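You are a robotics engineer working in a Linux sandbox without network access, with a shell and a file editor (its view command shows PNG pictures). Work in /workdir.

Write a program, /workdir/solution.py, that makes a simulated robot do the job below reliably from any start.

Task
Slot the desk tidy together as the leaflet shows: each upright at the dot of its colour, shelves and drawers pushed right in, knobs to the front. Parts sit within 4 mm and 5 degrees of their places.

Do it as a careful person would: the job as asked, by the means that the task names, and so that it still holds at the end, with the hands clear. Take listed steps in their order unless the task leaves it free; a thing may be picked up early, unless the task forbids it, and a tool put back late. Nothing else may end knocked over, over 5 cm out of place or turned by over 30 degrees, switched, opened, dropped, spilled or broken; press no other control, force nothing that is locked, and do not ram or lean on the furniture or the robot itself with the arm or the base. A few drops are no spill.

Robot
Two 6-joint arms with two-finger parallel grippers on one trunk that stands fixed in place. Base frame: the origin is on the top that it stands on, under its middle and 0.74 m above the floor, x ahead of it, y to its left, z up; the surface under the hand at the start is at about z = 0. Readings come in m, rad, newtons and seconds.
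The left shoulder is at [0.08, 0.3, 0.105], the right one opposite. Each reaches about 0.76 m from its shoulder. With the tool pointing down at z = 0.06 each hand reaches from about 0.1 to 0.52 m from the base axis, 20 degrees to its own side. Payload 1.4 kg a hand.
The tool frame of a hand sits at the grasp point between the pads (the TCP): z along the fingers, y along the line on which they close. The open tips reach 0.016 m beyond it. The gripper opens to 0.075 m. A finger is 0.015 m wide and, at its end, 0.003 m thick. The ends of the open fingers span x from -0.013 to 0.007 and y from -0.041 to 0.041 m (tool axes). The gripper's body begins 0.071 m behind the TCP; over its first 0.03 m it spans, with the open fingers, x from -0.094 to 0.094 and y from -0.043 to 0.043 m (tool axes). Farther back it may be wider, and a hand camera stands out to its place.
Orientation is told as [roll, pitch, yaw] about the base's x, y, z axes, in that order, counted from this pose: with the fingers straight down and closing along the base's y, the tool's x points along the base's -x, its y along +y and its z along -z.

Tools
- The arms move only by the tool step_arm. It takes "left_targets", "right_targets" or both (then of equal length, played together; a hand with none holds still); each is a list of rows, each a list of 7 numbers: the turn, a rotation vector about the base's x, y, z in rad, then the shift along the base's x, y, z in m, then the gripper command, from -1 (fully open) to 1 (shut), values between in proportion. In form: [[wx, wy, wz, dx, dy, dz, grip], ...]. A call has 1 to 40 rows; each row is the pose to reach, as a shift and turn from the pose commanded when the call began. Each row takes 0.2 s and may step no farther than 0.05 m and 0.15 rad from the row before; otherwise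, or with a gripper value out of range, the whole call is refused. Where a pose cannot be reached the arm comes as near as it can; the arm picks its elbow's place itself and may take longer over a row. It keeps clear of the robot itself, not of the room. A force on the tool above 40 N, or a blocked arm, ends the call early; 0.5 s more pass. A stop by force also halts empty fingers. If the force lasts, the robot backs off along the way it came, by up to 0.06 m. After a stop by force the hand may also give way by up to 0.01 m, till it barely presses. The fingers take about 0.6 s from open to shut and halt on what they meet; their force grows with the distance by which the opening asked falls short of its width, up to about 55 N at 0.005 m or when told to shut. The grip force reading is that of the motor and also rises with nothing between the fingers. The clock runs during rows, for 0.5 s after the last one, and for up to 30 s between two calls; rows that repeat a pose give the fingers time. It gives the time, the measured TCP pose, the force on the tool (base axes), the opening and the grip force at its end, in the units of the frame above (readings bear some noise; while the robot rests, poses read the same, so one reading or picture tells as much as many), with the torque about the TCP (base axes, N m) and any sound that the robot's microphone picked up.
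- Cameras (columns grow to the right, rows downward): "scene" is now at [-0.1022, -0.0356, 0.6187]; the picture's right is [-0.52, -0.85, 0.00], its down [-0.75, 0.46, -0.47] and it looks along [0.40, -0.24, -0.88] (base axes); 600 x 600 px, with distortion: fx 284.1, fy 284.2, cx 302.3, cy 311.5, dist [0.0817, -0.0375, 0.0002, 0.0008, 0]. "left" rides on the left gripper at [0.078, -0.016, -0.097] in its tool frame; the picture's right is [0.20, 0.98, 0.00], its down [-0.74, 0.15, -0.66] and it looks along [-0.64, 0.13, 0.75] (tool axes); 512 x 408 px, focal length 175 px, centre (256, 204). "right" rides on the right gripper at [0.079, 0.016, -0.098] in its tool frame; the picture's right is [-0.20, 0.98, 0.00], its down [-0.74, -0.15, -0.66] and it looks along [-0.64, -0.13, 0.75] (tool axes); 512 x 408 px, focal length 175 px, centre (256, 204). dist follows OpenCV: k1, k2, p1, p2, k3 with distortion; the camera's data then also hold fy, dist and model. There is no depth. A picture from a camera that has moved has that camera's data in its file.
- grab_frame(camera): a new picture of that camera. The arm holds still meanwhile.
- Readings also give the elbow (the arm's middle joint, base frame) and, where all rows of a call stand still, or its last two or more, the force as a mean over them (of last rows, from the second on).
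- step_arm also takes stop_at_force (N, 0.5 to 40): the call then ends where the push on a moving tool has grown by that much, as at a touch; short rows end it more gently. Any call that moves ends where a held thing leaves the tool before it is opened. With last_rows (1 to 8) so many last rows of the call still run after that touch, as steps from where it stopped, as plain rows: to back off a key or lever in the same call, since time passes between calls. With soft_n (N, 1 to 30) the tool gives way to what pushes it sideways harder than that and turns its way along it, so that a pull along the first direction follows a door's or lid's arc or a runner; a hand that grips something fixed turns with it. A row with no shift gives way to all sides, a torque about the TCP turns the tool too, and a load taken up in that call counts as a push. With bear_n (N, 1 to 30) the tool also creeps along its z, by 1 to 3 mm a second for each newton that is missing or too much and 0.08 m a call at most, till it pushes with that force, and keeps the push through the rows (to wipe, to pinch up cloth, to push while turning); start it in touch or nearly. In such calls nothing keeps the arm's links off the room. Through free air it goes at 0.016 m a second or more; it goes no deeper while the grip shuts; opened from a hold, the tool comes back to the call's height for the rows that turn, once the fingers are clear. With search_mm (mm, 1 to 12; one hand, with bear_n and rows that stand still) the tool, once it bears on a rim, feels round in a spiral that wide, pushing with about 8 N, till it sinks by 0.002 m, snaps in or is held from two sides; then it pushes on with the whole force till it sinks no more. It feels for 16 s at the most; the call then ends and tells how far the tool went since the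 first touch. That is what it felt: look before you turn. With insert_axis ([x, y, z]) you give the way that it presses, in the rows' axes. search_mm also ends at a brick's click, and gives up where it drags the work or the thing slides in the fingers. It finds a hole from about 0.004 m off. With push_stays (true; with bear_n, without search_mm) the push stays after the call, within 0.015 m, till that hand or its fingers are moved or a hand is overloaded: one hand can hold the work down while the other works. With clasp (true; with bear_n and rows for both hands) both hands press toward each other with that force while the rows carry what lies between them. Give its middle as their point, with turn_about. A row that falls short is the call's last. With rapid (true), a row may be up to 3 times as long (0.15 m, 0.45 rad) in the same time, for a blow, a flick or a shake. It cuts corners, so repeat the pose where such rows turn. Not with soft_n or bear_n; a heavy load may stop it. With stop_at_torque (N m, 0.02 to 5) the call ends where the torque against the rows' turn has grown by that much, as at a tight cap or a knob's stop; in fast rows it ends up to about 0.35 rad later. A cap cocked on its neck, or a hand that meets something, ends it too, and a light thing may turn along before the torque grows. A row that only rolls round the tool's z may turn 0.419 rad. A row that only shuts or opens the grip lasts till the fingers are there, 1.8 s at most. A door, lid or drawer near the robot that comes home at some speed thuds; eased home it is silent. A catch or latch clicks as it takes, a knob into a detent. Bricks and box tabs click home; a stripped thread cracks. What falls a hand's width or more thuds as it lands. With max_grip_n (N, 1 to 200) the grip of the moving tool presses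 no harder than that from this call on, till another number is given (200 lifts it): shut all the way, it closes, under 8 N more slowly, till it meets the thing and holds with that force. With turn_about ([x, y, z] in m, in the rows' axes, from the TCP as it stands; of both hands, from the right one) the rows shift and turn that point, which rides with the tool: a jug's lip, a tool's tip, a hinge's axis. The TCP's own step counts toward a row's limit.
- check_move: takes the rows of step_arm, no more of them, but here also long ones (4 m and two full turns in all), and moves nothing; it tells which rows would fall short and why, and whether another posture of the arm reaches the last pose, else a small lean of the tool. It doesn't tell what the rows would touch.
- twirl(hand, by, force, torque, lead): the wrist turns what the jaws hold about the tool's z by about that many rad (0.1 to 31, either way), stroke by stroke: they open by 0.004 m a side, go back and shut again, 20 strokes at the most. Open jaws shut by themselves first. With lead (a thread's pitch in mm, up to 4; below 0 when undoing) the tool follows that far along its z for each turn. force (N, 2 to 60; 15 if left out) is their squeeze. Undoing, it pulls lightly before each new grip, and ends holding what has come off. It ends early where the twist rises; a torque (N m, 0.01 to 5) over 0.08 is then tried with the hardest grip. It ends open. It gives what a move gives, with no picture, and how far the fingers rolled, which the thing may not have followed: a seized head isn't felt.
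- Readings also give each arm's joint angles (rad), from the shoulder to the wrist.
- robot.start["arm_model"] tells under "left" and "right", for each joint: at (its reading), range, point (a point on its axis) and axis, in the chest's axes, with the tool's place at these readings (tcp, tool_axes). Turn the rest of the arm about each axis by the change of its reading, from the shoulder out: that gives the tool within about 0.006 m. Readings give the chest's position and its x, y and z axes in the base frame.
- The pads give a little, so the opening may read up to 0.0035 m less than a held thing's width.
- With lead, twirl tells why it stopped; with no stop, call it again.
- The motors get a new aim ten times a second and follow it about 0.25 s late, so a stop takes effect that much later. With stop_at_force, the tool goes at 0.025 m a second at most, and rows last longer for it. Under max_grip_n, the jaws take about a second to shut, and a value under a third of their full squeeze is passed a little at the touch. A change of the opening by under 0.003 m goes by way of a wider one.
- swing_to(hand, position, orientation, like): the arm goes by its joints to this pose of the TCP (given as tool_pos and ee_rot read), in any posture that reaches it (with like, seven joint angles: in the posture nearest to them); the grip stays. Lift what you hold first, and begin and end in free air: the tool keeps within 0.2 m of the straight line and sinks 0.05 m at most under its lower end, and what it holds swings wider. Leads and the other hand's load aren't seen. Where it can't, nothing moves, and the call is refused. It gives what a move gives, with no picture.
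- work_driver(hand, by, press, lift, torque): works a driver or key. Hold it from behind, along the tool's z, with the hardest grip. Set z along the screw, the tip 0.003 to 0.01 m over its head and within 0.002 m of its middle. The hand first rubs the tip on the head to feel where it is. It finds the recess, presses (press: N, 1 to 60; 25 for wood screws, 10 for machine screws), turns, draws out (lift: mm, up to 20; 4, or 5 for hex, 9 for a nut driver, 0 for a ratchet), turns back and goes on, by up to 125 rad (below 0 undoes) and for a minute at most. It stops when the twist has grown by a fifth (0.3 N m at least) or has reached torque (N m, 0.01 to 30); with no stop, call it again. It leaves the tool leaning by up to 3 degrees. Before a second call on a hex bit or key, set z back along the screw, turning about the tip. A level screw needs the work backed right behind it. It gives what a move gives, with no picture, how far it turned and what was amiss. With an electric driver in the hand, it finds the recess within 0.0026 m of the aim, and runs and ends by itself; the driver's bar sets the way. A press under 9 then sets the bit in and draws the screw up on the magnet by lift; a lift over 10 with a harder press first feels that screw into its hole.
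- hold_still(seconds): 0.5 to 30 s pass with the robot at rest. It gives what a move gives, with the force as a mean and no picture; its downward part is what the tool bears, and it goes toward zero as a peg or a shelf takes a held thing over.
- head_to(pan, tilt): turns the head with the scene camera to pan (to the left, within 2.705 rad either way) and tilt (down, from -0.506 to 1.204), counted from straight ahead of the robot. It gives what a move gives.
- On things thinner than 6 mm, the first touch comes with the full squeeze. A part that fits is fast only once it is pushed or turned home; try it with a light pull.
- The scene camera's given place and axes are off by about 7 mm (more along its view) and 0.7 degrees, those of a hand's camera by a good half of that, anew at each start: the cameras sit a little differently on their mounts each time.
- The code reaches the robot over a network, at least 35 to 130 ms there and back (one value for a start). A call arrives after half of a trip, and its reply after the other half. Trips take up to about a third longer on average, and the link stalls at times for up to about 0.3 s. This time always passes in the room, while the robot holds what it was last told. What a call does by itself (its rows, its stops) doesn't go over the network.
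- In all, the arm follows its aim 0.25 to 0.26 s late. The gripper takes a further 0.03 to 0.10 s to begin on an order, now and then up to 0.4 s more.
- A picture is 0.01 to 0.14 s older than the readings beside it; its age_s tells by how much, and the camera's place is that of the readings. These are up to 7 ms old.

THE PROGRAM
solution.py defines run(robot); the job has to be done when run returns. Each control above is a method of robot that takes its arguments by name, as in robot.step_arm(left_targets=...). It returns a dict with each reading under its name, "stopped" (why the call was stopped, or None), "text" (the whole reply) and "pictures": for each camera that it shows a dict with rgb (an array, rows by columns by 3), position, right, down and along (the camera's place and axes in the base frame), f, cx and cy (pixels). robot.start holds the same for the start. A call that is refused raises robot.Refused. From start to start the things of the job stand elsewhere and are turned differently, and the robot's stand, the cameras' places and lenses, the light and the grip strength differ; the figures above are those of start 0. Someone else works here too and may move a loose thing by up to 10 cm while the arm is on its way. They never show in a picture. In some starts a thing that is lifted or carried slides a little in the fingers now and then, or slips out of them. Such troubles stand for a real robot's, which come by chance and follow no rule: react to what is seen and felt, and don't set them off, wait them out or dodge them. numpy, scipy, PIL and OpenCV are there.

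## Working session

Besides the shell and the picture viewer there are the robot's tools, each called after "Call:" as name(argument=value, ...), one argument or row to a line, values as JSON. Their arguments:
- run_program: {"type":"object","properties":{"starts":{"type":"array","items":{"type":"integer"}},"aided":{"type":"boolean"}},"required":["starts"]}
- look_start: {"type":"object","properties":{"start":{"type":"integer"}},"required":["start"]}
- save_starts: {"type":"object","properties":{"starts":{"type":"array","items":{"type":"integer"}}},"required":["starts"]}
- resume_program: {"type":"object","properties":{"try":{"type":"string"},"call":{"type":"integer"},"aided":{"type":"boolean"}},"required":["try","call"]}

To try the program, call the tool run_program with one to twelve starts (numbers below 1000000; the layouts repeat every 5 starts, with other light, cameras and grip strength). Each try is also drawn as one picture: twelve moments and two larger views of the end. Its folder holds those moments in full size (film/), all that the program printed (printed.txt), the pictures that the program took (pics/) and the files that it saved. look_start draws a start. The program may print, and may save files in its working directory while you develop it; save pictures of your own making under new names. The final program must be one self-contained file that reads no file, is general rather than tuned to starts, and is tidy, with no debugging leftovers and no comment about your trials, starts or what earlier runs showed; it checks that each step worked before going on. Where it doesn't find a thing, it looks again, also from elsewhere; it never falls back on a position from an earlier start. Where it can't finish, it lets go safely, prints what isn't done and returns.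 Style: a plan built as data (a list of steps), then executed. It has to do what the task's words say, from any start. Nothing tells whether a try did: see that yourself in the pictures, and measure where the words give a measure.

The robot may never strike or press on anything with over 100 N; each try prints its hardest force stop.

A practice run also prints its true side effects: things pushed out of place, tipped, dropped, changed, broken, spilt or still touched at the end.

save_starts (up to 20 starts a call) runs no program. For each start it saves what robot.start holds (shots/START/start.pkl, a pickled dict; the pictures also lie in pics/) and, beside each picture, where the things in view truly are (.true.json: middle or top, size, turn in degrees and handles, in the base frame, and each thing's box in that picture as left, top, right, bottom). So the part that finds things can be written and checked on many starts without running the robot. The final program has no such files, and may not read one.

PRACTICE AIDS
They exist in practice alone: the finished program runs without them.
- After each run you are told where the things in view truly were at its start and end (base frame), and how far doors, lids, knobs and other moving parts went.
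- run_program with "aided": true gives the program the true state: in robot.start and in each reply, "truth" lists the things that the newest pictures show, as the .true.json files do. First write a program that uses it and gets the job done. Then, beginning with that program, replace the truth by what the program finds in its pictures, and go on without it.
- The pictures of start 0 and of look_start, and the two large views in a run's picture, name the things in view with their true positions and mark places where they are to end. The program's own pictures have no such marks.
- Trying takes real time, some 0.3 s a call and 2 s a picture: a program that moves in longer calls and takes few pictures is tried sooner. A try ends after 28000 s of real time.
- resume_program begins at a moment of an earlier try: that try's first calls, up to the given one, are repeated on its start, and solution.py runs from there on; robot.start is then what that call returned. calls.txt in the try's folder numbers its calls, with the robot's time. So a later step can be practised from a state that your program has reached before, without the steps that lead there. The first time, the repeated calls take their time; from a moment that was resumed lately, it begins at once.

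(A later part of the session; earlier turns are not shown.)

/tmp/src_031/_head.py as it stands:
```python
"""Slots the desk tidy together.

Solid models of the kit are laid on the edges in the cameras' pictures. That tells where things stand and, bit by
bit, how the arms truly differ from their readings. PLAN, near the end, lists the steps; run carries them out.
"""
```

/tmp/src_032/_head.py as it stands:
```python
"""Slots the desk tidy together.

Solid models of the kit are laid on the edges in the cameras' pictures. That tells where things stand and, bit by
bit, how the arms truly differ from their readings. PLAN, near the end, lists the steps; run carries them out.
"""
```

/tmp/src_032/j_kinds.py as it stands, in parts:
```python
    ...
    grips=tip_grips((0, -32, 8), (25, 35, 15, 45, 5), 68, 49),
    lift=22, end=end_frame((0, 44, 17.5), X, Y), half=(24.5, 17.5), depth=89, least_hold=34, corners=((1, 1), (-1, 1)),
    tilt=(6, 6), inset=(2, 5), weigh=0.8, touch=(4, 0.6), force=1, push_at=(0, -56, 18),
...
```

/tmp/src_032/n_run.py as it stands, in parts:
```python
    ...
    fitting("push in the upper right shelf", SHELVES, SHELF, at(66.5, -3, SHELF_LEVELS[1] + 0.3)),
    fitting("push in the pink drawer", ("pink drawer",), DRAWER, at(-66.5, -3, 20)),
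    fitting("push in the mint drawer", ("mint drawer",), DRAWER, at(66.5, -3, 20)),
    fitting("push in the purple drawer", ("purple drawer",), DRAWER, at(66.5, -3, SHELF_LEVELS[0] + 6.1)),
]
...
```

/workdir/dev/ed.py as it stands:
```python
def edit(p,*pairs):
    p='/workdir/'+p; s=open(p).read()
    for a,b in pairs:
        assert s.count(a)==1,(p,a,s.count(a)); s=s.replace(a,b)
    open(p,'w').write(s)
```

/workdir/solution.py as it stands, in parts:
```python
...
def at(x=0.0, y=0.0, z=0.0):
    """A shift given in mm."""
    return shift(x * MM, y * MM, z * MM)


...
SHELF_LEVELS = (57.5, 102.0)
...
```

```bash
cd /workdir; cat src/m_tuck.py; cat dev/chk.py
```

```text
# ---------------------------------------------------------------- fitting a part

class Tuck:
    """Works the held part into its slot, tilted so that one corner goes in first and finds the walls.

    The state tells where that corner is from its place at the mouth (u across, v along, w inward; mm), how the
    part is turned about it (degrees), and how it pushes (N). u and v count toward the walls at that corner.
    """

    def __init__(self, bench, step, corner, offset):
        self.bench, self.hold, self.step, self.kind = bench, bench.hold, step, step.kind
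        self.signs = np.array([*corner, 1])
        self.turn_signs = np.array([corner[1], -corner[0], -corner[0] * corner[1]]) * DEG
        self.corner = at(*np.multiply(self.kind.half, corner))
        self.state = dict(u=-self.kind.inset[0], v=offset * corner[1] - self.kind.inset[1], w=-self.kind.run_up,
                          skew=self.kind.tilt[1], tilt=self.kind.tilt[0], yaw=0, push_u=0, push_v=0, push_w=0)

    @property
    def mouth(self):
        return self.bench.base.pose @ self.step.mouth @ self.corner

    @property
    def measured(self):
        twist = pose_twist(inverse(self.mouth) @ self.hold.part.pose @ self.kind.end @ self.corner)
        return np.r_[twist[:3] * self.signs / MM, twist[3:] / self.turn_signs]

    @property
    def depth(self):
        return self.step.depth_of(inverse(self.bench.base.pose) @ self.hold.part.pose)

    def is_astray(self, slack=0):
        """Whether the leading corner is so far aside that it cannot be in the slot."""
        u, v, w = self.measured[:3]
        return abs(u) > 4.5 + slack or (abs(v) > 6.5 + slack and w > 9)

    def tool(self, values):
        pose = twist_pose(np.r_[values[:3] * self.signs * MM, values[3:6] * self.turn_signs])
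        return self.mouth @ pose @ inverse(self.hold.part.seat @ self.kind.end @ self.corner)

    def values(self, **changes):
        return np.array(list({**self.state, **changes}.values()), float)

    def look(self, play):
        """Finds the base and the held part in a new picture; tells whether the base showed."""
        view = self.bench.sight(self.hold.arm, self.bench.base, play)
        check_grip(self.hold)
        if view:
            refit_held(self.bench, self.hold, view)
        return bool(view)

    def approach(self):
        """Brings the part near its slot, following the base if that has been moved."""
        for _ in range(3):
            expected = self.bench.base.pose
            near = self.values(v=self.state["v"] + self.kind.stand_off, w=self.state["w"] - 12)
            self.bench.reach(self.hold.arm, self.tool(near))
            if not self.look(1):
                break
            if apart(expected, self.bench.base.pose) < 0.03:
                return
        raise Trouble("the base is not under the hand")

    def hover(self):
        arm, lead = self.hold.arm, self.hold.part.seat @ self.kind.end @ self.corner
        for back in (4, 0):
            pose = arm.link.eased(self.tool(self.values(w=self.state["w"] - back)), -0.03)
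            over_table = Sweep(arm, [], arm.opening).gaps(arm.solve([pose]))[-1, 0]
            debug("over table", round(over_table / MM))
            if over_table < 3 * MM or arm.settle(pose, lead[:3, 3], (1 + back / 2) * MM) > BLOCKED:
                raise Blocked(f"the {arm.hand} arm does not get to the slot")
            if not self.look(1):
                raise Trouble("the base does not show under the hand")
        arm.settle(self.tool(self.values()), lead[:3, 3])
        peek(self, "hover", 1)

    def anchor(self, axes):
        """Takes the corner's place along some axes to be where it is."""
        self.state.update({axis: value for axis, value in zip("uvw", self.measured) if axis in axes})

    def go(self, rows, at_corner=True, wiggle=(0, 0, 0, 0, 0, 0), **changes):
        """Goes to a changed state in some rows, pushing at the corner or at the middle of the end."""
        path = np.linspace(self.values(), self.values(**changes), rows + 1)
        path[:, :6] += np.sin(np.outer(np.linspace(0, 2 * np.pi, rows + 1), (1, 2, 1, 1, 2, 1))) * wiggle
        self.state.update(changes)
        point = self.hold.part.seat @ self.kind.end @ (self.corner if at_corner else np.eye(4))
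        self.hold.arm.press([self.tool(values) for values in path], point[:3, 3],
                            (path[:, 6:] * self.signs) @ self.mouth[:3, :3].T)

    def lifting(self, push_u, push_v):
        """By how many newtons a sideways push at the corner takes it off the mouth, the joints being soft."""
        arm, point = self.hold.arm, (self.hold.part.seat @ self.kind.end @ self.corner)[:3, 3]
        levers = (self.mouth[:3, :3] * self.signs).T @ arm.link.levers(arm.joints, point)
        giving = levers / STIFFNESS @ levers[2]
        return max(-giving[:2] @ (push_u, push_v) / giving[2], 0)

    def straddle(self):
        """Shakes a notched part down over what it has to straddle; tells whether it went."""
        self.go(2, w=-self.kind.straddle - 2)
        for _ in range(2):
            self.go(12, wiggle=(0, 2, 0, 0, 0, 0), w=self.state["w"] + 4)
            peek(self, "shake")
        self.go(4, w=-2)
        peek(self, "gate")
        return self.measured[2] > -5.5

    def catch(self):
        """Slides the leading corner over the mouth until it meets the slot's side; tells whether it sank in."""
        kind = self.kind
        if kind.backing:
            self.go(4, v=self.state["v"] - kind.backing)
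        if kind.straddle and not self.straddle():
            return False
        self.go(2 + int(-self.state["w"] / 2), w=kind.touch[0])
        peek(self, "touch")
        self.go(2, push_w=kind.touch[1])
        for _ in range(2):
            if (short := kind.touch[0] - self.measured[2]) > 3:
                self.go(3, w=self.state["w"] + short - 1.5)
                peek(self, "lower")
        self.go(8, u=0.5, v=0 if kind.weigh else self.state["v"], push_u=1.5, push_v=kind.weigh,
                push_w=kind.touch[1] + self.lifting(1.5, kind.weigh) * (kind.touch[1] > 0))
        peek(self, "slide")
        if self.is_astray(4.5 if kind.straddle else 2):
            return False
        self.anchor("uvw" if kind.weigh else "uw")
        self.go(6, tilt=1.5, w=self.state["w"] + 4, push_u=0.5, push_v=kind.weigh / 2, push_w=kind.force)
        peek(self, "untilt")
        for _ in range(2):
            if self.measured[2] < 6:
                self.anchor("w")
                self.go(8, wiggle=(0, not kind.tilt[1], 0, 0, 0.5, kind.wiggle), w=self.state["w"] + 4)
                peek(self, "sink")
        return self.measured[2] > 2.5

    def sweep(self):
        """Takes the far corner off the rim and lets the leading one slide to the slot's end."""
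        self.anchor("uvw")
        self.go(3, w=max(self.state["w"] - 2.5, 3), skew=self.kind.tilt[1], push_u=0.3, push_w=0)
        peek(self, "lift")
        self.go(8, wiggle=(0, 0, 0, 0, 0, self.kind.wiggle / 2), v=max(self.state["v"], 0) + 1, push_v=1.0)
        peek(self, "sweep")

    def work_in(self):
        """Pushes the part on as deep as it is to be held, rocking it where it sticks."""
        kind, goal, stalls = self.kind, self.hold.depth, 0
        while stalls < 3:
            before = self.depth
            self.anchor("uvw")
            w = min(self.state["w"] + max(3.5, 0.3 * self.state["w"]), goal + 2)
            skew = kind.tilt[1] * np.interp(w, (4.5, 8, 14), (1, 0.55, 0))
            rock = np.array((0, 0.5 * (skew == 0), 0, 0.3, 0.4, kind.wiggle)) * (0.7 + 0.5 * stalls)
            self.go(8, False, rock, w=w, skew=skew, tilt=0, push_u=0, push_v=0.8 * (skew > 0),
                    push_w=kind.force * (1 + 0.5 * stalls))
            peek(self, "work in")
            if self.depth > goal - 1 or self.is_astray(1.5):
                return
            stalls = stalls + 1 if self.depth < before + 1 else 0

    def enter(self):
        """Tells whether the part went in, and shows in its slot deep enough to be let go."""
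        if not self.catch():
            return False
        for _ in range(2):
            if self.kind.tilt[1] and not self.kind.weigh and self.depth < 10:
                self.sweep()
            self.work_in()
            self.look(3)
            peek(self, "check", 0)
            if self.is_astray() or self.measured[2] < 2.5:
                break
            if self.depth > self.kind.least_hold - 3.5:
                return True
        return False

    def back_out(self):
        arm, way = self.hold.arm, max(self.measured[2], 0) + self.kind.run_up + 4
        arm.relax()
        arm.glide(arm.link.eased(shift(*self.mouth[:3, 2] * -way * MM) @ arm.pose, -0.03), 0.003)
        self.bench.doubt.widen(self.bench.base, (2, 2, 0.7))


def tuck_in(bench, step):
    """Brings the held part to its slot and in, trying other corners as needed, and lets it go."""
    kind, hold = step.kind, bench.hold
    seats = np.array([step.seat(-kind.run_up - 4, corner) for corner in kind.corners])
    rooms = hand_room(hold.arm, bench.base.pose @ seats @ inverse(hold.part.seat))
    corners = [corner for corner, room in zip(kind.corners, rooms) if room > -0.02]
    tucks = [Tuck(bench, step, *choice) for choice in zip(cycle(corners or kind.corners), kind.offsets)]
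    tucks[0].approach()
    while tucks:
        tuck = tucks.pop(0)
        debug("== tuck", hold.part.name, 7 - len(tucks), tuck.signs)
        try:
            tuck.hover()
            if tuck.enter():
                break
        except Blocked:
            debug("tuck blocked", sys.exc_info()[1])
            tucks, hold.depth = [], 0
        except Trouble:
            debug("tuck trouble", sys.exc_info()[1])
            check_grip(hold)
        tuck.back_out()
    else:
        hold.arm.shun(hold.arm.link.joints(bench.base.pose @ step.seat(0) @ hold.grip.pose))
        raise Trouble(f"the {hold.part.name} does not go in")
    bench.fitted[step] = hold.part
    release(bench, bench.base, step.seat(min(tuck.depth, kind.depth)))


def depth_in_picture(bench, view, step):
    """The share that is found of those edges of a fitted part that tell its depth, and the depth that suits best."""
    kind, part, base, found = step.kind, bench.fitted[step], bench.base.pose, [(0.0, 0.0)]
    others = [thing.body for thing in bench.known() if thing is not part]
    onward = shift(*(inverse(view.pose) @ base @ step.mouth)[:3, 2] * MM)
    for start in np.arange(kind.depth, kind.least_hold - 14, -5):
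        pose = base @ step.seat(start)
        twists = freedom(pose @ kind.end, (0.5, 0.5, 2), (0.8, 0.8, 0.4))
        fit = Fit(view, [(part.shape, pose)], twists, others, 4, ShadedOutline)
        if fit.count:
            telling = fit.outline.weight * np.minimum(np.abs(fit.outline.travel(onward)) / 0.35, 1)
            depth = step.depth_of(inverse(base) @ fit.motion @ pose)
            likelihood = np.interp(abs(depth - step.depth_of(part.seat)), (3, 5, 10, 16), (0.04, 0, 0, -0.1))
            found.append((fit.match @ telling / (telling.sum() + 2) + likelihood, depth))
    keep("depth", view, [(part.shape, base @ step.home)], others)
    debug("seen", part.name, "believed", round(step.depth_of(part.seat) - kind.depth, 1), [(round(q, 2), round(d - kind.depth, 1)) for q, d in sorted(found)[:-5:-1]])
    return max(found)


def measure_depth(bench, step, first_view):
    """Looks from the front how deep a fitted part sits, from several places if need be."""
    kind, part = step.kind, bench.fitted[step]
    front = bench.viewpoints(apply(part.pose, np.multiply(kind.push_at, MM)), 0, heading(bench.base.pose) + np.pi / 2,
                             15 if kind.slides_level else 40)
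    for arm, pose in islice(cycle(islice(front, 3)), first_view, first_view + 3):
        bench.reach(arm, pose)
        view = bench.sight(arm, bench.base)
        quality, depth = depth_in_picture(bench, view, step) if view else (0, 0)
        if quality > 0.33:
            part.seat = step.seat(min(depth, kind.depth))
            return depth
    raise Trouble(f"the {part.name} does not show in the tidy")


def push_on(bench, step, goal, force):
    """Pushes a fitted part toward a depth with shaking fingertips, if they can get at it; gives the depth reached."""
    kind, part, base = step.kind, bench.fitted[step], bench.base
    start = step.depth_of(part.seat)
    arm, tool = next(fingertip_pushes(bench, step, part, start, SCANT), (None, None))
    if arm is None:
        return start
    tips = inverse(kind.end) @ tool @ at(z=16)

    def reached():
        return (apply(inverse(base.pose @ step.mouth) @ arm.pose, 16 * MM * Z) - tips[:3, 3])[2] / MM

    arm.set_fingers(0)
    bench.reach(arm, base.pose @ step.seat(start - 12) @ tool)
    bench.sight(arm, base)
    arm.settle(base.pose @ step.seat(start - 5) @ tool, tolerance=1.3 * MM)
    mouth, phase, stalls = base.pose @ step.mouth, np.linspace(0, 2 * np.pi, 9), 0
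    while stalls < 2 and (depth := reached()) < goal + 0.5:
        shake = (0.6 + stalls) * np.c_[np.sin(2 * phase), np.sin(phase)]
        places = np.c_[shake, np.linspace(depth, min(depth + 9, goal), 9)]
        arm.press([mouth @ at(*place) @ tips @ at(z=-16) for place in places], 16 * MM * Z, [mouth[:3, 2] * force] * 9)
        stalls = stalls + 1 if reached() < depth + 2 else 0
        peek_push(bench, arm, step, reached())
    part.seat = step.seat(np.clip(reached(), start, kind.depth))
    bench.doubt.widen(base, (2, 2, 0.7))
    bench.sight(arm, base, 3)
    depth = reached()
    debug("pushed", part.name, round(start - kind.depth, 1), round(depth - kind.depth, 1), arm.force)
    arm.relax()
    arm.glide(arm.link.eased(base.pose @ step.seat(depth - 20) @ tool), 0.005)
    return depth


def push_home(bench, step):
    """Makes sure that a fitted part is right in, pushing harder as needed.

    Each time that the fingertips get all the way, a picture that shows the part a little short counts for less.
    """
    kind, slack = step.kind, 1.8
    for turn_number, (beyond, force) in enumerate(((-0.5, 0.3), (1, 0.6), (2, 1), (3, 1.5), (4, 2))):
        if measure_depth(bench, step, turn_number) > kind.depth - slack:
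            return
        if push_on(bench, step, kind.depth + beyond, force * kind.force) > kind.depth - 1.5:
            slack += 5
    raise Trouble(f"the {bench.fitted[step].name} does not go right in")


def fit_part(bench, step):
    bench.glance()
    if step not in bench.fitted:
        if bench.hold is None or not bench.hold.depth:
            fetch(bench, step)
        tuck_in(bench, step)
    push_home(bench, step)
    bench.stand_back()


def check_slides(bench, step):
    """Sees that no shelf or drawer has crept out again."""
    for done in FITTINGS:
        if done.kind.slides_level:
            push_home(bench, done)


def right_board(bench, step):
    """Presses the back board's top to the uprights: it leans once the top shelf has been pushed against it."""
    kind, top_shelf = step.kind, [done for done in FITTINGS if done.kind is SHELF][-1]
    board = bench.fitted[step] = bench.things["back board"]
    for turn_number in range(3):
        board.seat = step.seat(kind.depth - 4)
        push_on(bench, step, kind.depth + turn_number, kind.force / 2)
        board.seat = step.home
        if measure_depth(bench, top_shelf, turn_number) < SHELF.depth + 2.7:
            return bench.stand_back()
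    raise Trouble("the back board stays leaning")


"""paste the 'truly, at the end' lines on stdin: offsets of parts from their homes (mm, deg)"""
import sys,re,numpy as np
H={'red-dot upright':[(-96.5,-3,77)],'yellow-dot upright':[(-36.5,-3,77)],'green-dot upright':[(36.5,-3,77)],'blue-dot upright':[(96.5,-3,77)],'back board':[(0,45.3,65)],'panda rail':[(0,25,153.5)],'lemon panel':[(0,-39.3,57)],
'small shelf board':[(-66.5,-3,60.5),(66.5,-3,60.5),(66.5,-3,105)],'pink mini drawer':[(-66.5,-9,37.5)],'green mini drawer':[(66.5,-9,37.5)],'purple mini drawer':[(66.5,-9,81.5)]}
for line in sys.stdin:
    T=[(m[1].strip(),np.array([float(x) for x in m[2].split(',')])*1000,float(m[3])) for m in re.finditer(r'[:;] ([a-z -]+) middle \[(.*?)\], turned (-?[\d.]+)',line)]
    if not T: continue
    b=[t for t in T if t[0]=='desk tidy base'][0]; U={t[0]:t[1] for t in T}; d=U['blue-dot upright']-U['red-dot upright']; a=np.arctan2(d[1],d[0]); R=np.array([[np.cos(a),np.sin(a),0],[-np.sin(a),np.cos(a),0],[0,0,1]])
    out=[]
    for n,p,w in T:
        if n in H:
            q=R@(p-b[1]*(1,1,0)); e=min((q-h for h in H[n]),key=np.linalg.norm); out.append((round(np.linalg.norm(e),1),n,e.round(1).tolist(),w-b[2]))
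    print(len(out),sorted(out)[::-1][:3])
```

```bash
cd /workdir; ls runs/034_start93; cat runs/034_start*/printed.txt | sort | uniq -c; cat dev/stubs.sh; cat dev/final.py | head -50
```

```text
calls.txt
film
film.png
pics
printed.txt
solution.py
     11 The desk tidy is together.
      1 Trying again to push in the lower right shelf: the left arm was stopped on its way.
      1 Trying again to push in the purple drawer: the purple drawer does not go in.
      1 Trying again to push in the upper right shelf: the shelf 3 is not between the fingers.
#!/bin/bash
cd /workdir/dev
echo "${STARTS:-0 6 2 3 4}" | tr ' ' '\n' | OMP_NUM_THREADS=1 OPENBLAS_NUM_THREADS=1 xargs -P2 -I{} sh -c "python3 stub.py {} $* > /tmp/s{}.txt 2>&1"
for n in ${STARTS:-0 6 2 3 4}; do echo "--- $n: poses tried $(grep -c 'base pose' /tmp/s$n.txt)"; grep "base pose" /tmp/s$n.txt | tail -1 | cut -c1-170; grep -E "Stopped|cpu|Error|File|together|route failed" /tmp/s$n.txt | cut -c1-150 | tail -5; done
"""Builds the tidy solution.py out of src/, without the development calls."""
import ast, glob, re, sys
text = "".join(open(f).read() for f in sorted(glob.glob('/workdir/src/[a-y]_*.py')))
text = open('/workdir/src/_head.py').read() + text
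lines = text.split('\n')
drop = set()
for node in ast.walk(ast.parse(text)):
    if isinstance(node, ast.Expr) and isinstance(node.value, ast.Call) and getattr(node.value.func, 'id', '') in ('debug', 'keep', 'trace', 'peek', 'peek_push'):
        drop |= set(range(node.lineno - 1, node.end_lineno))
text = '\n'.join(l for k, l in enumerate(lines) if k not in drop)
text = re.sub(r'\n+# ------------------------------------------------------------(-+)', lambda m: '\n\n\n# ' + '-' * 60 + m.group(1), text)
text = text.rstrip() + '\n'
tree = ast.parse(text)
out = sys.argv[1] if len(sys.argv) > 1 else '/workdir/solution.py'
open(out, 'w').write(text)
for word in ('debug', 'tw(', 'sys.', 'checkpoint', 'peek', 'pickle', 'open('):
    if word in text: print('LEFT', word)
names = [n.id for n in ast.walk(tree) if isinstance(n, ast.Name) and isinstance(n.ctx, ast.Load)] + [n.attr for n in ast.walk(tree) if isinstance(n, ast.Attribute) and isinstance(n.ctx, ast.Load)]
for n in ast.walk(tree):
    made = n.name if isinstance(n, (ast.FunctionDef, ast.ClassDef)) else n.id if isinstance(n, ast.Name) and isinstance(n.ctx, ast.Store) else n.attr if isinstance(n, ast.Attribute) and isinstance(n.ctx, ast.Store) else (n.asname or n.name) if isinstance(n, ast.alias) else None
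    if made and made not in names and not made.startswith('_') and made != 'run': print('unused', made, getattr(n, 'lineno', ''))
for f in ast.walk(tree):
    if isinstance(f, ast.FunctionDef):
        used = {n.id for n in ast.walk(f) if isinstance(n, ast.Name) and isinstance(n.ctx, ast.Load)}
        for n in ast.walk(f):
            if isinstance(n, ast.Name) and isinstance(n.ctx, ast.Store) and n.id not in used and n.id != '_': print('unused local', f.name, n.id)
L = text.split('\n')
print(len(L), 'lines;', sum(len(l) > 120 for l in L), 'longer than 120')
```

```bash
cd /workdir; cp -r src /tmp/src_034; cd dev; cat > p_tmp.py <<'EOF'
from ed import edit
edit('src/n_run.py',
 ('DRAWER, at(-66.5, -3, 20))','DRAWER, at(-66.5, -2, 20))'),
 ('DRAWER, at(66.5, -3, 20))','DRAWER, at(66.5, -2, 20))'),
 ('DRAWER, at(66.5, -3, SHELF_LEVELS[0] + 6.1))','DRAWER, at(66.5, -2, SHELF_LEVELS[0] + 6.1))'))
edit('src/j_kinds.py', ('depth=89, least_hold=34','depth=90, least_hold=34'))
EOF
python3 p_tmp.py; cd ..; dev/build.sh dev/e4.py; dev/stubs.sh; python3 dev/final.py; diff solution.py /tmp/solution_034.py
```

```text
--- 0: poses tried 1
  32.4 base pose [ 310.   -371.22   -0.     -0.     -0.   -172.5 ] 0.011 [0.22 0.23 0.23 0.25 0.16 0.22 0.23 0.25 0.17 0.16 0.25 0.09 0.07]
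 284.0 route failed 0.025 [[0.01 0.01]] [430, 65] [-0.74  0.31  1.35  1.32  1.43 -0.73] [-0.24 -0.64  2.12  1.42  1.83  1.18]
The desk tidy is together.
cpu 33.160624265670776 sim 1107.000000000001 looks 149 calls 410
--- 6: poses tried 1
  41.0 base pose [355.   104.84  -0.     0.     0.   -75.  ] 0.018 [0.16 0.1  0.2  0.23 0.23 0.14 0.14 0.16 0.16 0.16 0.13 0.24 0.25]
The desk tidy is together.
cpu 28.244163036346436 sim 1186.4000000000026 looks 154 calls 435
--- 2: poses tried 1
  42.0 base pose [370.    72.84  -0.     0.     0.   -90.  ] 0.03 [0.12 0.14 0.1  0.21 0.2  0.09 0.13 0.21 0.21 0.21 0.08 0.1  0.22]
The desk tidy is together.
cpu 27.863704204559326 sim 1117.0000000000027 looks 159 calls 425
--- 3: poses tried 2
  41.8 base pose [265.   156.89  -0.     0.     0.   -15.  ] 0.029 [0.18 0.12 0.13 0.23 0.23 0.19 0.2  0.08 0.08 0.08 0.13 0.16 0.25]
The desk tidy is together.
cpu 29.447108268737793 sim 1179.4000000000024 looks 164 calls 445
--- 4: poses tried 1
  43.4 base pose [310.    89.13   0.     0.     0.     0.  ] 0.031 [0.22 0.23 0.11 0.21 0.1  0.23 0.25 0.08 0.08 0.08 0.16 0.22 0.25]
The desk tidy is together.
cpu 28.851269721984863 sim 1184.0000000000027 looks 159 calls 438
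2929 lines; 0 longer than 120
1967c1967
<     lift=22, end=end_frame((0, 44, 17.5), X, Y), half=(24.5, 17.5), depth=90, least_hold=34, corners=((1, 1), (-1, 1)),
---
>     lift=22, end=end_frame((0, 44, 17.5), X, Y), half=(24.5, 17.5), depth=89, least_hold=34, corners=((1, 1), (-1, 1)),
2852,2854c2852,2854
<     fitting("push in the pink drawer", ("pink drawer",), DRAWER, at(-66.5, -2, 20)),
<     fitting("push in the mint drawer", ("mint drawer",), DRAWER, at(66.5, -2, 20)),
<     fitting("push in the purple drawer", ("purple drawer",), DRAWER, at(66.5, -2, SHELF_LEVELS[0] + 6.1)),
---
>     fitting("push in the pink drawer", ("pink drawer",), DRAWER, at(-66.5, -3, 20)),
>     fitting("push in the mint drawer", ("mint drawer",), DRAWER, at(66.5, -3, 20)),
>     fitting("push in the purple drawer", ("purple drawer",), DRAWER, at(66.5, -3, SHELF_LEVELS[0] + 6.1)),
```

```bash
cp /workdir/solution.py /tmp/solution_035.py
```

```text
(no output)
```

Call:
run_program(
  starts=[102,103,104,166,215,107,108,109,171,220,113,114],
)

```text
start 102: the program ran to its end; ended at 1741 s after 858 calls; force stops 0; side effects: none; picture: runs/035_start102/film.png
truly, at the start (base frame, m): desk tidy base middle [0.248, 0.089, 0.01], turned -84.0 degrees; red-dot upright middle [0.199, -0.124, 0.077], turned -88.0 degrees; yellow-dot upright middle [0.202, -0.2, 0.077], turned -88.0 degrees; green-dot upright middle [0.197, -0.086, 0.077], turned -88.0 degrees; blue-dot upright middle [0.2, -0.162, 0.077], turned -88.0 degrees; back board middle [0.452, 0.361, 0.065], turned -94.0 degrees; panda rail middle [0.416, 0.364, 0.039], turned -94.0 degrees; lemon panel middle [0.38, 0.366, 0.042], turned -94.0 degrees; small shelf board middle [0.232, 0.453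, 0.017], turned -85.0 degrees; small shelf board middle [0.24, 0.366, 0.017], turned -85.0 degrees; small shelf board middle [0.248, 0.278, 0.017], turned -85.0 degrees; pink mini drawer middle [0.224, -0.276, 0.018], turned -92.0 degrees; green mini drawer middle [0.199, -0.367, 0.018], turned -89.0 degrees; purple mini drawer middle [0.362, -0.252, 0.018], turned -83.0 degrees; long board holder middle [0.416, 0.364, 0.01], turned -94.0 degrees; shelf rest middle [0.24, 0.366, 0.007], turned -85.0 degrees
truly, at the end (base frame, m): desk tidy base middle [0.268, 0.138, 0.01], turned -13.0 degrees; red-dot upright middle [0.173, 0.156, 0.077], turned -13.0 degrees; yellow-dot upright middle [0.232, 0.143, 0.077], turned -13.0 degrees; green-dot upright middle [0.303, 0.127, 0.077], turned -13.0 degrees; blue-dot upright middle [0.361, 0.114, 0.077], turned -12.0 degrees; back board middle [0.278, 0.183, 0.065], turned -13.0 degrees; panda rail middle [0.273, 0.163, 0.154], turned -13.0 degrees; lemon panel middle [0.259, 0.099, 0.057], turned -13.0 degrees; small shelf board middle [0.202, 0.15, 0.061], turned -13.0 degrees; small shelf board middle [0.332, 0.121, 0.106], turned -13.0 degrees; small shelf board middle [0.332, 0.121, 0.061], turned -13.0 degrees; pink mini drawer middle [0.201, 0.145, 0.038], turned -13.0 degrees; green mini drawer middle [0.331, 0.116, 0.038], turned -13.0 degrees; purple mini drawer middle [0.332, 0.116, 0.082], turned -13.0 degrees
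The desk tidy is together.

start 103: the program ran to its end; ended at 1686 s after 817 calls; force stops 0; side effects: none; picture: runs/035_start103/film.png
truly, at the start (base frame, m): desk tidy base middle [0.247, 0.114, 0.01], turned -91.0 degrees; red-dot upright middle [0.227, -0.102, 0.077], turned -73.0 degrees; yellow-dot upright middle [0.249, -0.175, 0.077], turned -73.0 degrees; green-dot upright middle [0.216, -0.065, 0.077], turned -73.0 degrees; blue-dot upright middle [0.238, -0.138, 0.077], turned -73.0 degrees; back board middle [0.457, 0.387, 0.065], turned -90.0 degrees; panda rail middle [0.421, 0.387, 0.039], turned -90.0 degrees; lemon panel middle [0.385, 0.387, 0.042], turned -90.0 degrees; small shelf board middle [0.203, 0.491, 0.017], turned -77.0 degrees; small shelf board middle [0.223, 0.405, 0.017], turned -77.0 degrees; small shelf board middle [0.244, 0.32, 0.017], turned -77.0 degrees; pink mini drawer middle [0.22, -0.269, 0.018], turned -87.0 degrees; green mini drawer middle [0.197, -0.368, 0.018], turned -118.0 degrees; purple mini drawer middle [0.405, -0.18, 0.018], turned -102.0 degrees; long board holder middle [0.421, 0.387, 0.01], turned -90.0 degrees; shelf rest middle [0.223, 0.405, 0.007], turned -77.0 degrees
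truly, at the end (base frame, m): desk tidy base middle [0.381, 0.082, 0.01], turned -91.0 degrees; red-dot upright middle [0.379, 0.178, 0.077], turned -91.0 degrees; yellow-dot upright middle [0.379, 0.118, 0.077], turned -91.0 degrees; green-dot upright middle [0.378, 0.045, 0.077], turned -91.0 degrees; blue-dot upright middle [0.377, -0.015, 0.077], turned -91.0 degrees; back board middle [0.427, 0.081, 0.065], turned -91.0 degrees; panda rail middle [0.406, 0.081, 0.154], turned -91.0 degrees; lemon panel middle [0.341, 0.082, 0.057], turned -91.0 degrees; small shelf board middle [0.379, 0.148, 0.061], turned -91.0 degrees; small shelf board middle [0.378, 0.015, 0.061], turned -91.0 degrees; small shelf board middle [0.377, 0.015, 0.106], turned -91.0 degrees; pink mini drawer middle [0.374, 0.148, 0.038], turned -91.0 degrees; green mini drawer middle [0.373, 0.015, 0.038], turned -91.0 degrees; purple mini drawer middle [0.371, 0.015, 0.082], turned -91.0 degrees
The desk tidy is together.

start 104: the program ran to its end; ended at 2080 s after 969 calls; force stops 0; side effects: none; picture: runs/035_start104/film.png
truly, at the start (base frame, m): desk tidy base middle [0.259, 0.105, 0.01], turned -112.0 degrees; red-dot upright middle [0.136, -0.113, 0.077], turned -68.0 degrees; yellow-dot upright middle [0.164, -0.184, 0.077], turned -68.0 degrees; green-dot upright middle [0.122, -0.078, 0.077], turned -68.0 degrees; blue-dot upright middle [0.15, -0.148, 0.077], turned -68.0 degrees; back board middle [0.421, 0.414, 0.065], turned -75.0 degrees; panda rail middle [0.386, 0.404, 0.039], turned -75.0 degrees; lemon panel middle [0.351, 0.395, 0.042], turned -75.0 degrees; small shelf board middle [0.209, 0.471, 0.017], turned -101.0 degrees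; small shelf board middle [0.192, 0.385, 0.017], turned -101.0 degrees; small shelf board middle [0.175, 0.298, 0.017], turned -101.0 degrees; pink mini drawer middle [0.237, -0.275, 0.018], turned -94.0 degrees; green mini drawer middle [0.254, -0.379, 0.018], turned -55.0 degrees; purple mini drawer middle [0.48, -0.176, 0.018], turned -73.0 degrees; long board holder middle [0.386, 0.404, 0.01], turned -75.0 degrees; desk tidy leaflet middle [0.61, 0.181, 0.133], turned -86.0 degrees
truly, at the end (base frame, m): desk tidy base middle [0.366, -0.014, 0.01], turned -81.0 degrees; red-dot upright middle [0.348, 0.08, 0.077], turned -81.0 degrees; yellow-dot upright middle [0.358, 0.021, 0.077], turned -81.0 degrees; green-dot upright middle [0.37, -0.051, 0.077], turned -81.0 degrees; blue-dot upright middle [0.379, -0.11, 0.077], turned -80.0 degrees; back board middle [0.411, -0.007, 0.065], turned -81.0 degrees; panda rail middle [0.391, -0.011, 0.154], turned -81.0 degrees; lemon panel middle [0.327, -0.021, 0.057], turned -81.0 degrees; small shelf board middle [0.353, 0.051, 0.061], turned -81.0 degrees; small shelf board middle [0.375, -0.081, 0.061], turned -81.0 degrees; small shelf board middle [0.375, -0.081, 0.106], turned -81.0 degrees; pink mini drawer middle [0.348, 0.049, 0.038], turned -81.0 degrees; green mini drawer middle [0.37, -0.081, 0.038], turned -81.0 degrees; purple mini drawer middle [0.37, -0.082, 0.082], turned -81.0 degrees
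The desk tidy is together.

start 166: the program ran to its end; ended at 1915 s after 916 calls; force stops 0; side effects: none; picture: runs/035_start166/film.png
truly, at the start (base frame, m): desk tidy base middle [0.297, 0.102, 0.01], turned -74.0 degrees; red-dot upright middle [0.307, -0.114, 0.077], turned -65.0 degrees; yellow-dot upright middle [0.34, -0.183, 0.077], turned -65.0 degrees; green-dot upright middle [0.292, -0.08, 0.077], turned -65.0 degrees; blue-dot upright middle [0.323, -0.149, 0.077], turned -65.0 degrees; back board middle [0.423, 0.403, 0.065], turned -89.0 degrees; panda rail middle [0.387, 0.402, 0.039], turned -89.0 degrees; lemon panel middle [0.351, 0.402, 0.042], turned -89.0 degrees; small shelf board middle [0.163, 0.462, 0.017], turned -69.0 degrees; small shelf board middle [0.194, 0.38, 0.017], turned -69.0 degrees; small shelf board middle [0.225, 0.297, 0.017], turned -69.0 degrees; pink mini drawer middle [0.205, -0.274, 0.018], turned -92.0 degrees; green mini drawer middle [0.276, -0.393, 0.018], turned -54.0 degrees; purple mini drawer middle [0.416, -0.303, 0.018], turned -103.0 degrees; long board holder middle [0.387, 0.402, 0.01], turned -89.0 degrees; short board holder middle [0.318, -0.13, 0.01], turned -65.0 degrees
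truly, at the end (base frame, m): desk tidy base middle [0.301, 0.157, 0.01], turned 5.0 degrees; red-dot upright middle [0.206, 0.145, 0.077], turned 5.0 degrees; yellow-dot upright middle [0.266, 0.151, 0.077], turned 5.0 degrees; green-dot upright middle [0.338, 0.157, 0.077], turned 5.0 degrees; blue-dot upright middle [0.398, 0.162, 0.077], turned 5.0 degrees; back board middle [0.297, 0.202, 0.065], turned 5.0 degrees; panda rail middle [0.3, 0.182, 0.154], turned 5.0 degrees; lemon panel middle [0.305, 0.117, 0.057], turned 5.0 degrees; small shelf board middle [0.368, 0.16, 0.106], turned 5.0 degrees; small shelf board middle [0.236, 0.148, 0.061], turned 5.0 degrees; purple mini drawer middle [0.369, 0.152, 0.082], turned 5.0 degrees
Trying again to push in the mint drawer: the mint drawer does not go in.
The desk tidy is together.

start 215: the simulator could not run this start; take another

start 107: the program ran to its end; ended at 1672 s after 841 calls; force stops 0; side effects: none; picture: runs/035_start107/film.png
truly, at the start (base frame, m): desk tidy base middle [0.248, 0.089, 0.01], turned -84.0 degrees; red-dot upright middle [0.199, -0.124, 0.077], turned -88.0 degrees; yellow-dot upright middle [0.202, -0.2, 0.077], turned -88.0 degrees; green-dot upright middle [0.197, -0.086, 0.077], turned -88.0 degrees; blue-dot upright middle [0.2, -0.162, 0.077], turned -88.0 degrees; back board middle [0.456, 0.361, 0.065], turned -94.0 degrees; panda rail middle [0.416, 0.364, 0.039], turned -94.0 degrees; lemon panel middle [0.38, 0.366, 0.042], turned -94.0 degrees; small shelf board middle [0.232, 0.453, 0.017], turned -85.0 degrees; small shelf board middle [0.24, 0.366, 0.017], turned -85.0 degrees; small shelf board middle [0.248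, 0.278, 0.017], turned -85.0 degrees; pink mini drawer middle [0.224, -0.276, 0.018], turned -92.0 degrees; green mini drawer middle [0.199, -0.367, 0.018], turned -89.0 degrees; purple mini drawer middle [0.362, -0.252, 0.018], turned -83.0 degrees; long board holder middle [0.416, 0.364, 0.01], turned -94.0 degrees; shelf rest middle [0.24, 0.366, 0.007], turned -85.0 degrees
truly, at the end (base frame, m): desk tidy base middle [0.268, 0.123, 0.01], turned -7.0 degrees; red-dot upright middle [0.172, 0.132, 0.077], turned -7.0 degrees; yellow-dot upright middle [0.231, 0.125, 0.077], turned -7.0 degrees; green-dot upright middle [0.304, 0.115, 0.077], turned -7.0 degrees; blue-dot upright middle [0.363, 0.107, 0.077], turned -7.0 degrees; back board middle [0.274, 0.168, 0.065], turned -7.0 degrees; panda rail middle [0.271, 0.147, 0.154], turned -7.0 degrees; lemon panel middle [0.263, 0.083, 0.057], turned -7.0 degrees; small shelf board middle [0.201, 0.129, 0.061], turned -7.0 degrees; small shelf board middle [0.333, 0.111, 0.106], turned -7.0 degrees; pink mini drawer middle [0.2, 0.124, 0.038], turned -7.0 degrees; green mini drawer middle [0.333, 0.106, 0.038], turned -6.0 degrees; purple mini drawer middle [0.333, 0.105, 0.082], turned -6.0 degrees
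The desk tidy is together.

start 108: the program crashed; ended at 329 s after 119 calls; force stops 1, the hardest at 43 N; side effects: none; picture: runs/035_start108/film.png
truly, at the start (base frame, m): desk tidy base middle [0.247, 0.114, 0.01], turned -91.0 degrees; red-dot upright middle [0.227, -0.102, 0.077], turned -73.0 degrees; yellow-dot upright middle [0.249, -0.175, 0.077], turned -73.0 degrees; green-dot upright middle [0.216, -0.065, 0.077], turned -73.0 degrees; blue-dot upright middle [0.238, -0.138, 0.077], turned -73.0 degrees; back board middle [0.457, 0.387, 0.065], turned -90.0 degrees; panda rail middle [0.421, 0.387, 0.039], turned -90.0 degrees; lemon panel middle [0.385, 0.387, 0.042], turned -90.0 degrees; small shelf board middle [0.203, 0.491, 0.017], turned -77.0 degrees; small shelf board middle [0.223, 0.405, 0.017], turned -77.0 degrees; small shelf board middle [0.244, 0.32, 0.017], turned -77.0 degrees; pink mini drawer middle [0.22, -0.269, 0.018], turned -87.0 degrees; green mini drawer middle [0.197, -0.368, 0.018], turned -118.0 degrees; purple mini drawer middle [0.405, -0.18, 0.018], turned -102.0 degrees; long board holder middle [0.421, 0.387, 0.01], turned -90.0 degrees; shelf rest middle [0.223, 0.405, 0.007], turned -77.0 degrees
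truly, at the end (base frame, m): desk tidy base middle [0.389, 0.273, 0.033], turned -83.0 degrees; red-dot upright middle [0.227, -0.102, 0.077], turned -73.0 degrees; yellow-dot upright middle [0.249, -0.175, 0.077], turned -73.0 degrees; green-dot upright middle [0.216, -0.065, 0.077], turned -73.0 degrees; blue-dot upright middle [0.238, -0.138, 0.077], turned -73.0 degrees; back board middle [0.191, 0.06, 0.003], turned -143.0 degrees; panda rail middle [0.437, 0.422, 0.039], turned -88.0 degrees; lemon panel middle [0.398, 0.421, 0.042], turned -88.0 degrees; small shelf board middle [0.203, 0.491, 0.017], turned -77.0 degrees; small shelf board middle [0.223, 0.405, 0.017], turned -77.0 degrees; small shelf board middle [0.244, 0.32, 0.017], turned -77.0 degrees; pink mini drawer middle [0.22, -0.269, 0.018], turned -87.0 degrees; green mini drawer middle [0.197, -0.368, 0.018], turned -118.0 degrees; purple mini drawer middle [0.405, -0.18, 0.018], turned -102.0 degrees
Trying again to set the base down within reach: the left arm was stopped on its way.
Trying again to stand the back board in the base: the back board does not go in.
Trying again to stand the back board in the base: no hand can bring the back board to its place.
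Traceback (most recent call last):
  File "solution.py", line 2899, in attempt
    return step.action(bench, step)
           ~~~~~~~~~~~^^^^^^^^^^^^^
  File "solution.py", line 2811, in fit_part
    fetch(bench, step)
    ~~~~~^^^^^^^^^^^^^
  File "solution.py", line 2527, in fetch
    raise Trouble(f"no hand can bring the {step.parts[0]} to its place")
<run_path>.Trouble: no hand can bring the back board to its place

During handling of the above exception, another exception occurred:

Traceback (most recent call last):
  File "solution.py", line 2923, in run
    attempt(bench, step)
    ~~~~~~~^^^^^^^^^^^^^
  File "solution.py", line 2904, in attempt
    recover(bench, step)
    ~~~~~~~^^^^^^^^^^^^^
  File "solution.py", line 2893, in recover
    place_base(bench, step)
    ~~~~~~~~~~^^^^^^^^^^^^^
  File "solution.py", line 2512, in place_base
    goal = best_base_pose(bench)
  File "solution.py", line 2324, in best_base_pose
    total = scores.min(0) + 0.3 * scores.mean(0) + np.minimum(gaps, 0.03) - 0.03 * (carries(bench, poses)[1] < 0.03)
                                                                                    ~~~~~~~^^^^^^^^^^^^^^
  File "solution.py", line 2315, in carries
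    merits = merit(BASE.grips, takings(bench, bench.base, BASE, BASE.grips), putting).reshape(-1, len(poses))
ValueError: cannot reshape array of size 0 into shape (0)

start 109: the program ran to its end; ended at 2106 s after 905 calls; force stops 3, the hardest at 43 N; side effects: none; picture: runs/035_start109/film.png
truly, at the start (base frame, m): desk tidy base middle [0.259, 0.105, 0.01], turned -112.0 degrees; red-dot upright middle [0.136, -0.113, 0.077], turned -68.0 degrees; yellow-dot upright middle [0.164, -0.184, 0.077], turned -68.0 degrees; green-dot upright middle [0.122, -0.078, 0.077], turned -68.0 degrees; blue-dot upright middle [0.15, -0.148, 0.077], turned -68.0 degrees; back board middle [0.42, 0.413, 0.065], turned -75.0 degrees; panda rail middle [0.386, 0.404, 0.039], turned -75.0 degrees; lemon panel middle [0.351, 0.395, 0.042], turned -75.0 degrees; small shelf board middle [0.209, 0.471, 0.017], turned -101.0 degrees; small shelf board middle [0.192, 0.385, 0.017], turned -101.0 degrees; small shelf board middle [0.175, 0.298, 0.017], turned -101.0 degrees; pink mini drawer middle [0.237, -0.275, 0.018], turned -94.0 degrees; green mini drawer middle [0.254, -0.379, 0.018], turned -55.0 degrees; purple mini drawer middle [0.48, -0.176, 0.018], turned -73.0 degrees; long board holder middle [0.386, 0.404, 0.01], turned -75.0 degrees; desk tidy leaflet middle [0.61, 0.181, 0.133], turned -86.0 degrees
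truly, at the end (base frame, m): desk tidy base middle [0.333, 0.073, 0.01], turned -75.0 degrees; red-dot upright middle [0.305, 0.165, 0.077], turned -75.0 degrees; yellow-dot upright middle [0.32, 0.108, 0.077], turned -75.0 degrees; green-dot upright middle [0.339, 0.037, 0.077], turned -75.0 degrees; blue-dot upright middle [0.355, -0.021, 0.077], turned -74.0 degrees; back board middle [0.377, 0.085, 0.065], turned -75.0 degrees; panda rail middle [0.357, 0.08, 0.154], turned -75.0 degrees; lemon panel middle [0.294, 0.063, 0.057], turned -75.0 degrees; small shelf board middle [0.313, 0.137, 0.061], turned -75.0 degrees; small shelf board middle [0.348, 0.009, 0.106], turned -75.0 degrees; pink mini drawer middle [0.307, 0.136, 0.038], turned -75.0 degrees; green mini drawer middle [0.341, 0.007, 0.038], turned -75.0 degrees; purple mini drawer middle [0.34, 0.007, 0.082], turned -75.0 degrees
Trying again to push in the purple drawer: the purple drawer does not go in.
The desk tidy is together.

start 171: the simulator could not run this start; take another

start 220: the simulator could not run this start; take another

start 113: the program ran to its end; ended at 1868 s after 946 calls; force stops 0; side effects: none; picture: runs/035_start113/film.png
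truly, at the start (base frame, m): desk tidy base middle [0.247, 0.114, 0.01], turned -91.0 degrees; red-dot upright middle [0.227, -0.102, 0.077], turned -73.0 degrees; yellow-dot upright middle [0.249, -0.175, 0.077], turned -73.0 degrees; green-dot upright middle [0.216, -0.065, 0.077], turned -73.0 degrees; blue-dot upright middle [0.238, -0.138, 0.077], turned -73.0 degrees; back board middle [0.457, 0.387, 0.065], turned -90.0 degrees; panda rail middle [0.421, 0.387, 0.039], turned -90.0 degrees; lemon panel middle [0.385, 0.387, 0.042], turned -90.0 degrees; small shelf board middle [0.203, 0.491, 0.017], turned -77.0 degrees; small shelf board middle [0.223, 0.405, 0.017], turned -77.0 degrees; small shelf board middle [0.244, 0.32, 0.017], turned -77.0 degrees; pink mini drawer middle [0.22, -0.269, 0.018], turned -87.0 degrees; green mini drawer middle [0.197, -0.368, 0.018], turned -118.0 degrees; purple mini drawer middle [0.405, -0.18, 0.018], turned -102.0 degrees; long board holder middle [0.421, 0.387, 0.01], turned -90.0 degrees; shelf rest middle [0.223, 0.405, 0.007], turned -77.0 degrees
truly, at the end (base frame, m): desk tidy base middle [0.296, 0.153, 0.01], turned -15.0 degrees; red-dot upright middle [0.202, 0.174, 0.077], turned -15.0 degrees; yellow-dot upright middle [0.26, 0.159, 0.077], turned -15.0 degrees; green-dot upright middle [0.33, 0.14, 0.077], turned -15.0 degrees; blue-dot upright middle [0.388, 0.125, 0.077], turned -15.0 degrees; back board middle [0.307, 0.196, 0.065], turned -15.0 degrees; panda rail middle [0.302, 0.176, 0.154], turned -15.0 degrees; lemon panel middle [0.285, 0.114, 0.057], turned -15.0 degrees; small shelf board middle [0.359, 0.133, 0.106], turned -15.0 degrees; small shelf board middle [0.231, 0.167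, 0.061], turned -15.0 degrees; pink mini drawer middle [0.229, 0.162, 0.038], turned -15.0 degrees; green mini drawer middle [0.358, 0.128, 0.038], turned -15.0 degrees; purple mini drawer middle [0.359, 0.127, 0.082], turned -14.0 degrees
The desk tidy is together.

start 114: the program ran to its end; ended at 1727 s after 881 calls; force stops 0; side effects: none; picture: runs/035_start114/film.png
truly, at the start (base frame, m): desk tidy base middle [0.259, 0.105, 0.01], turned -112.0 degrees; red-dot upright middle [0.136, -0.113, 0.077], turned -68.0 degrees; yellow-dot upright middle [0.164, -0.184, 0.077], turned -68.0 degrees; green-dot upright middle [0.122, -0.078, 0.077], turned -68.0 degrees; blue-dot upright middle [0.15, -0.148, 0.077], turned -68.0 degrees; back board middle [0.42, 0.414, 0.065], turned -75.0 degrees; panda rail middle [0.386, 0.404, 0.039], turned -75.0 degrees; lemon panel middle [0.351, 0.395, 0.042], turned -75.0 degrees; small shelf board middle [0.209, 0.471, 0.017], turned -101.0 degrees; small shelf board middle [0.192, 0.385, 0.017], turned -101.0 degrees; small shelf board middle [0.175, 0.298, 0.017], turned -101.0 degrees; pink mini drawer middle [0.237, -0.275, 0.018], turned -94.0 degrees; green mini drawer middle [0.254, -0.379, 0.018], turned -55.0 degrees; purple mini drawer middle [0.48, -0.176, 0.018], turned -73.0 degrees; long board holder middle [0.386, 0.404, 0.01], turned -75.0 degrees; desk tidy leaflet middle [0.61, 0.181, 0.133], turned -86.0 degrees
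truly, at the end (base frame, m): desk tidy base middle [0.314, 0.087, 0.01], turned 1.0 degrees; red-dot upright middle [0.217, 0.083, 0.077], turned 1.0 degrees; yellow-dot upright middle [0.277, 0.084, 0.077], turned 1.0 degrees; green-dot upright middle [0.35, 0.085, 0.077], turned 1.0 degrees; blue-dot upright middle [0.41, 0.085, 0.077], turned 1.0 degrees; back board middle [0.313, 0.133, 0.065], turned 1.0 degrees; panda rail middle [0.313, 0.112, 0.154], turned 1.0 degrees; lemon panel middle [0.314, 0.047, 0.057], turned 0.0 degrees; small shelf board middle [0.38, 0.085, 0.106], turned 1.0 degrees; small shelf board middle [0.247, 0.084, 0.061], turned 1.0 degrees; purple mini drawer middle [0.381, 0.079, 0.082], turned 1.0 degrees
The desk tidy is together.
```

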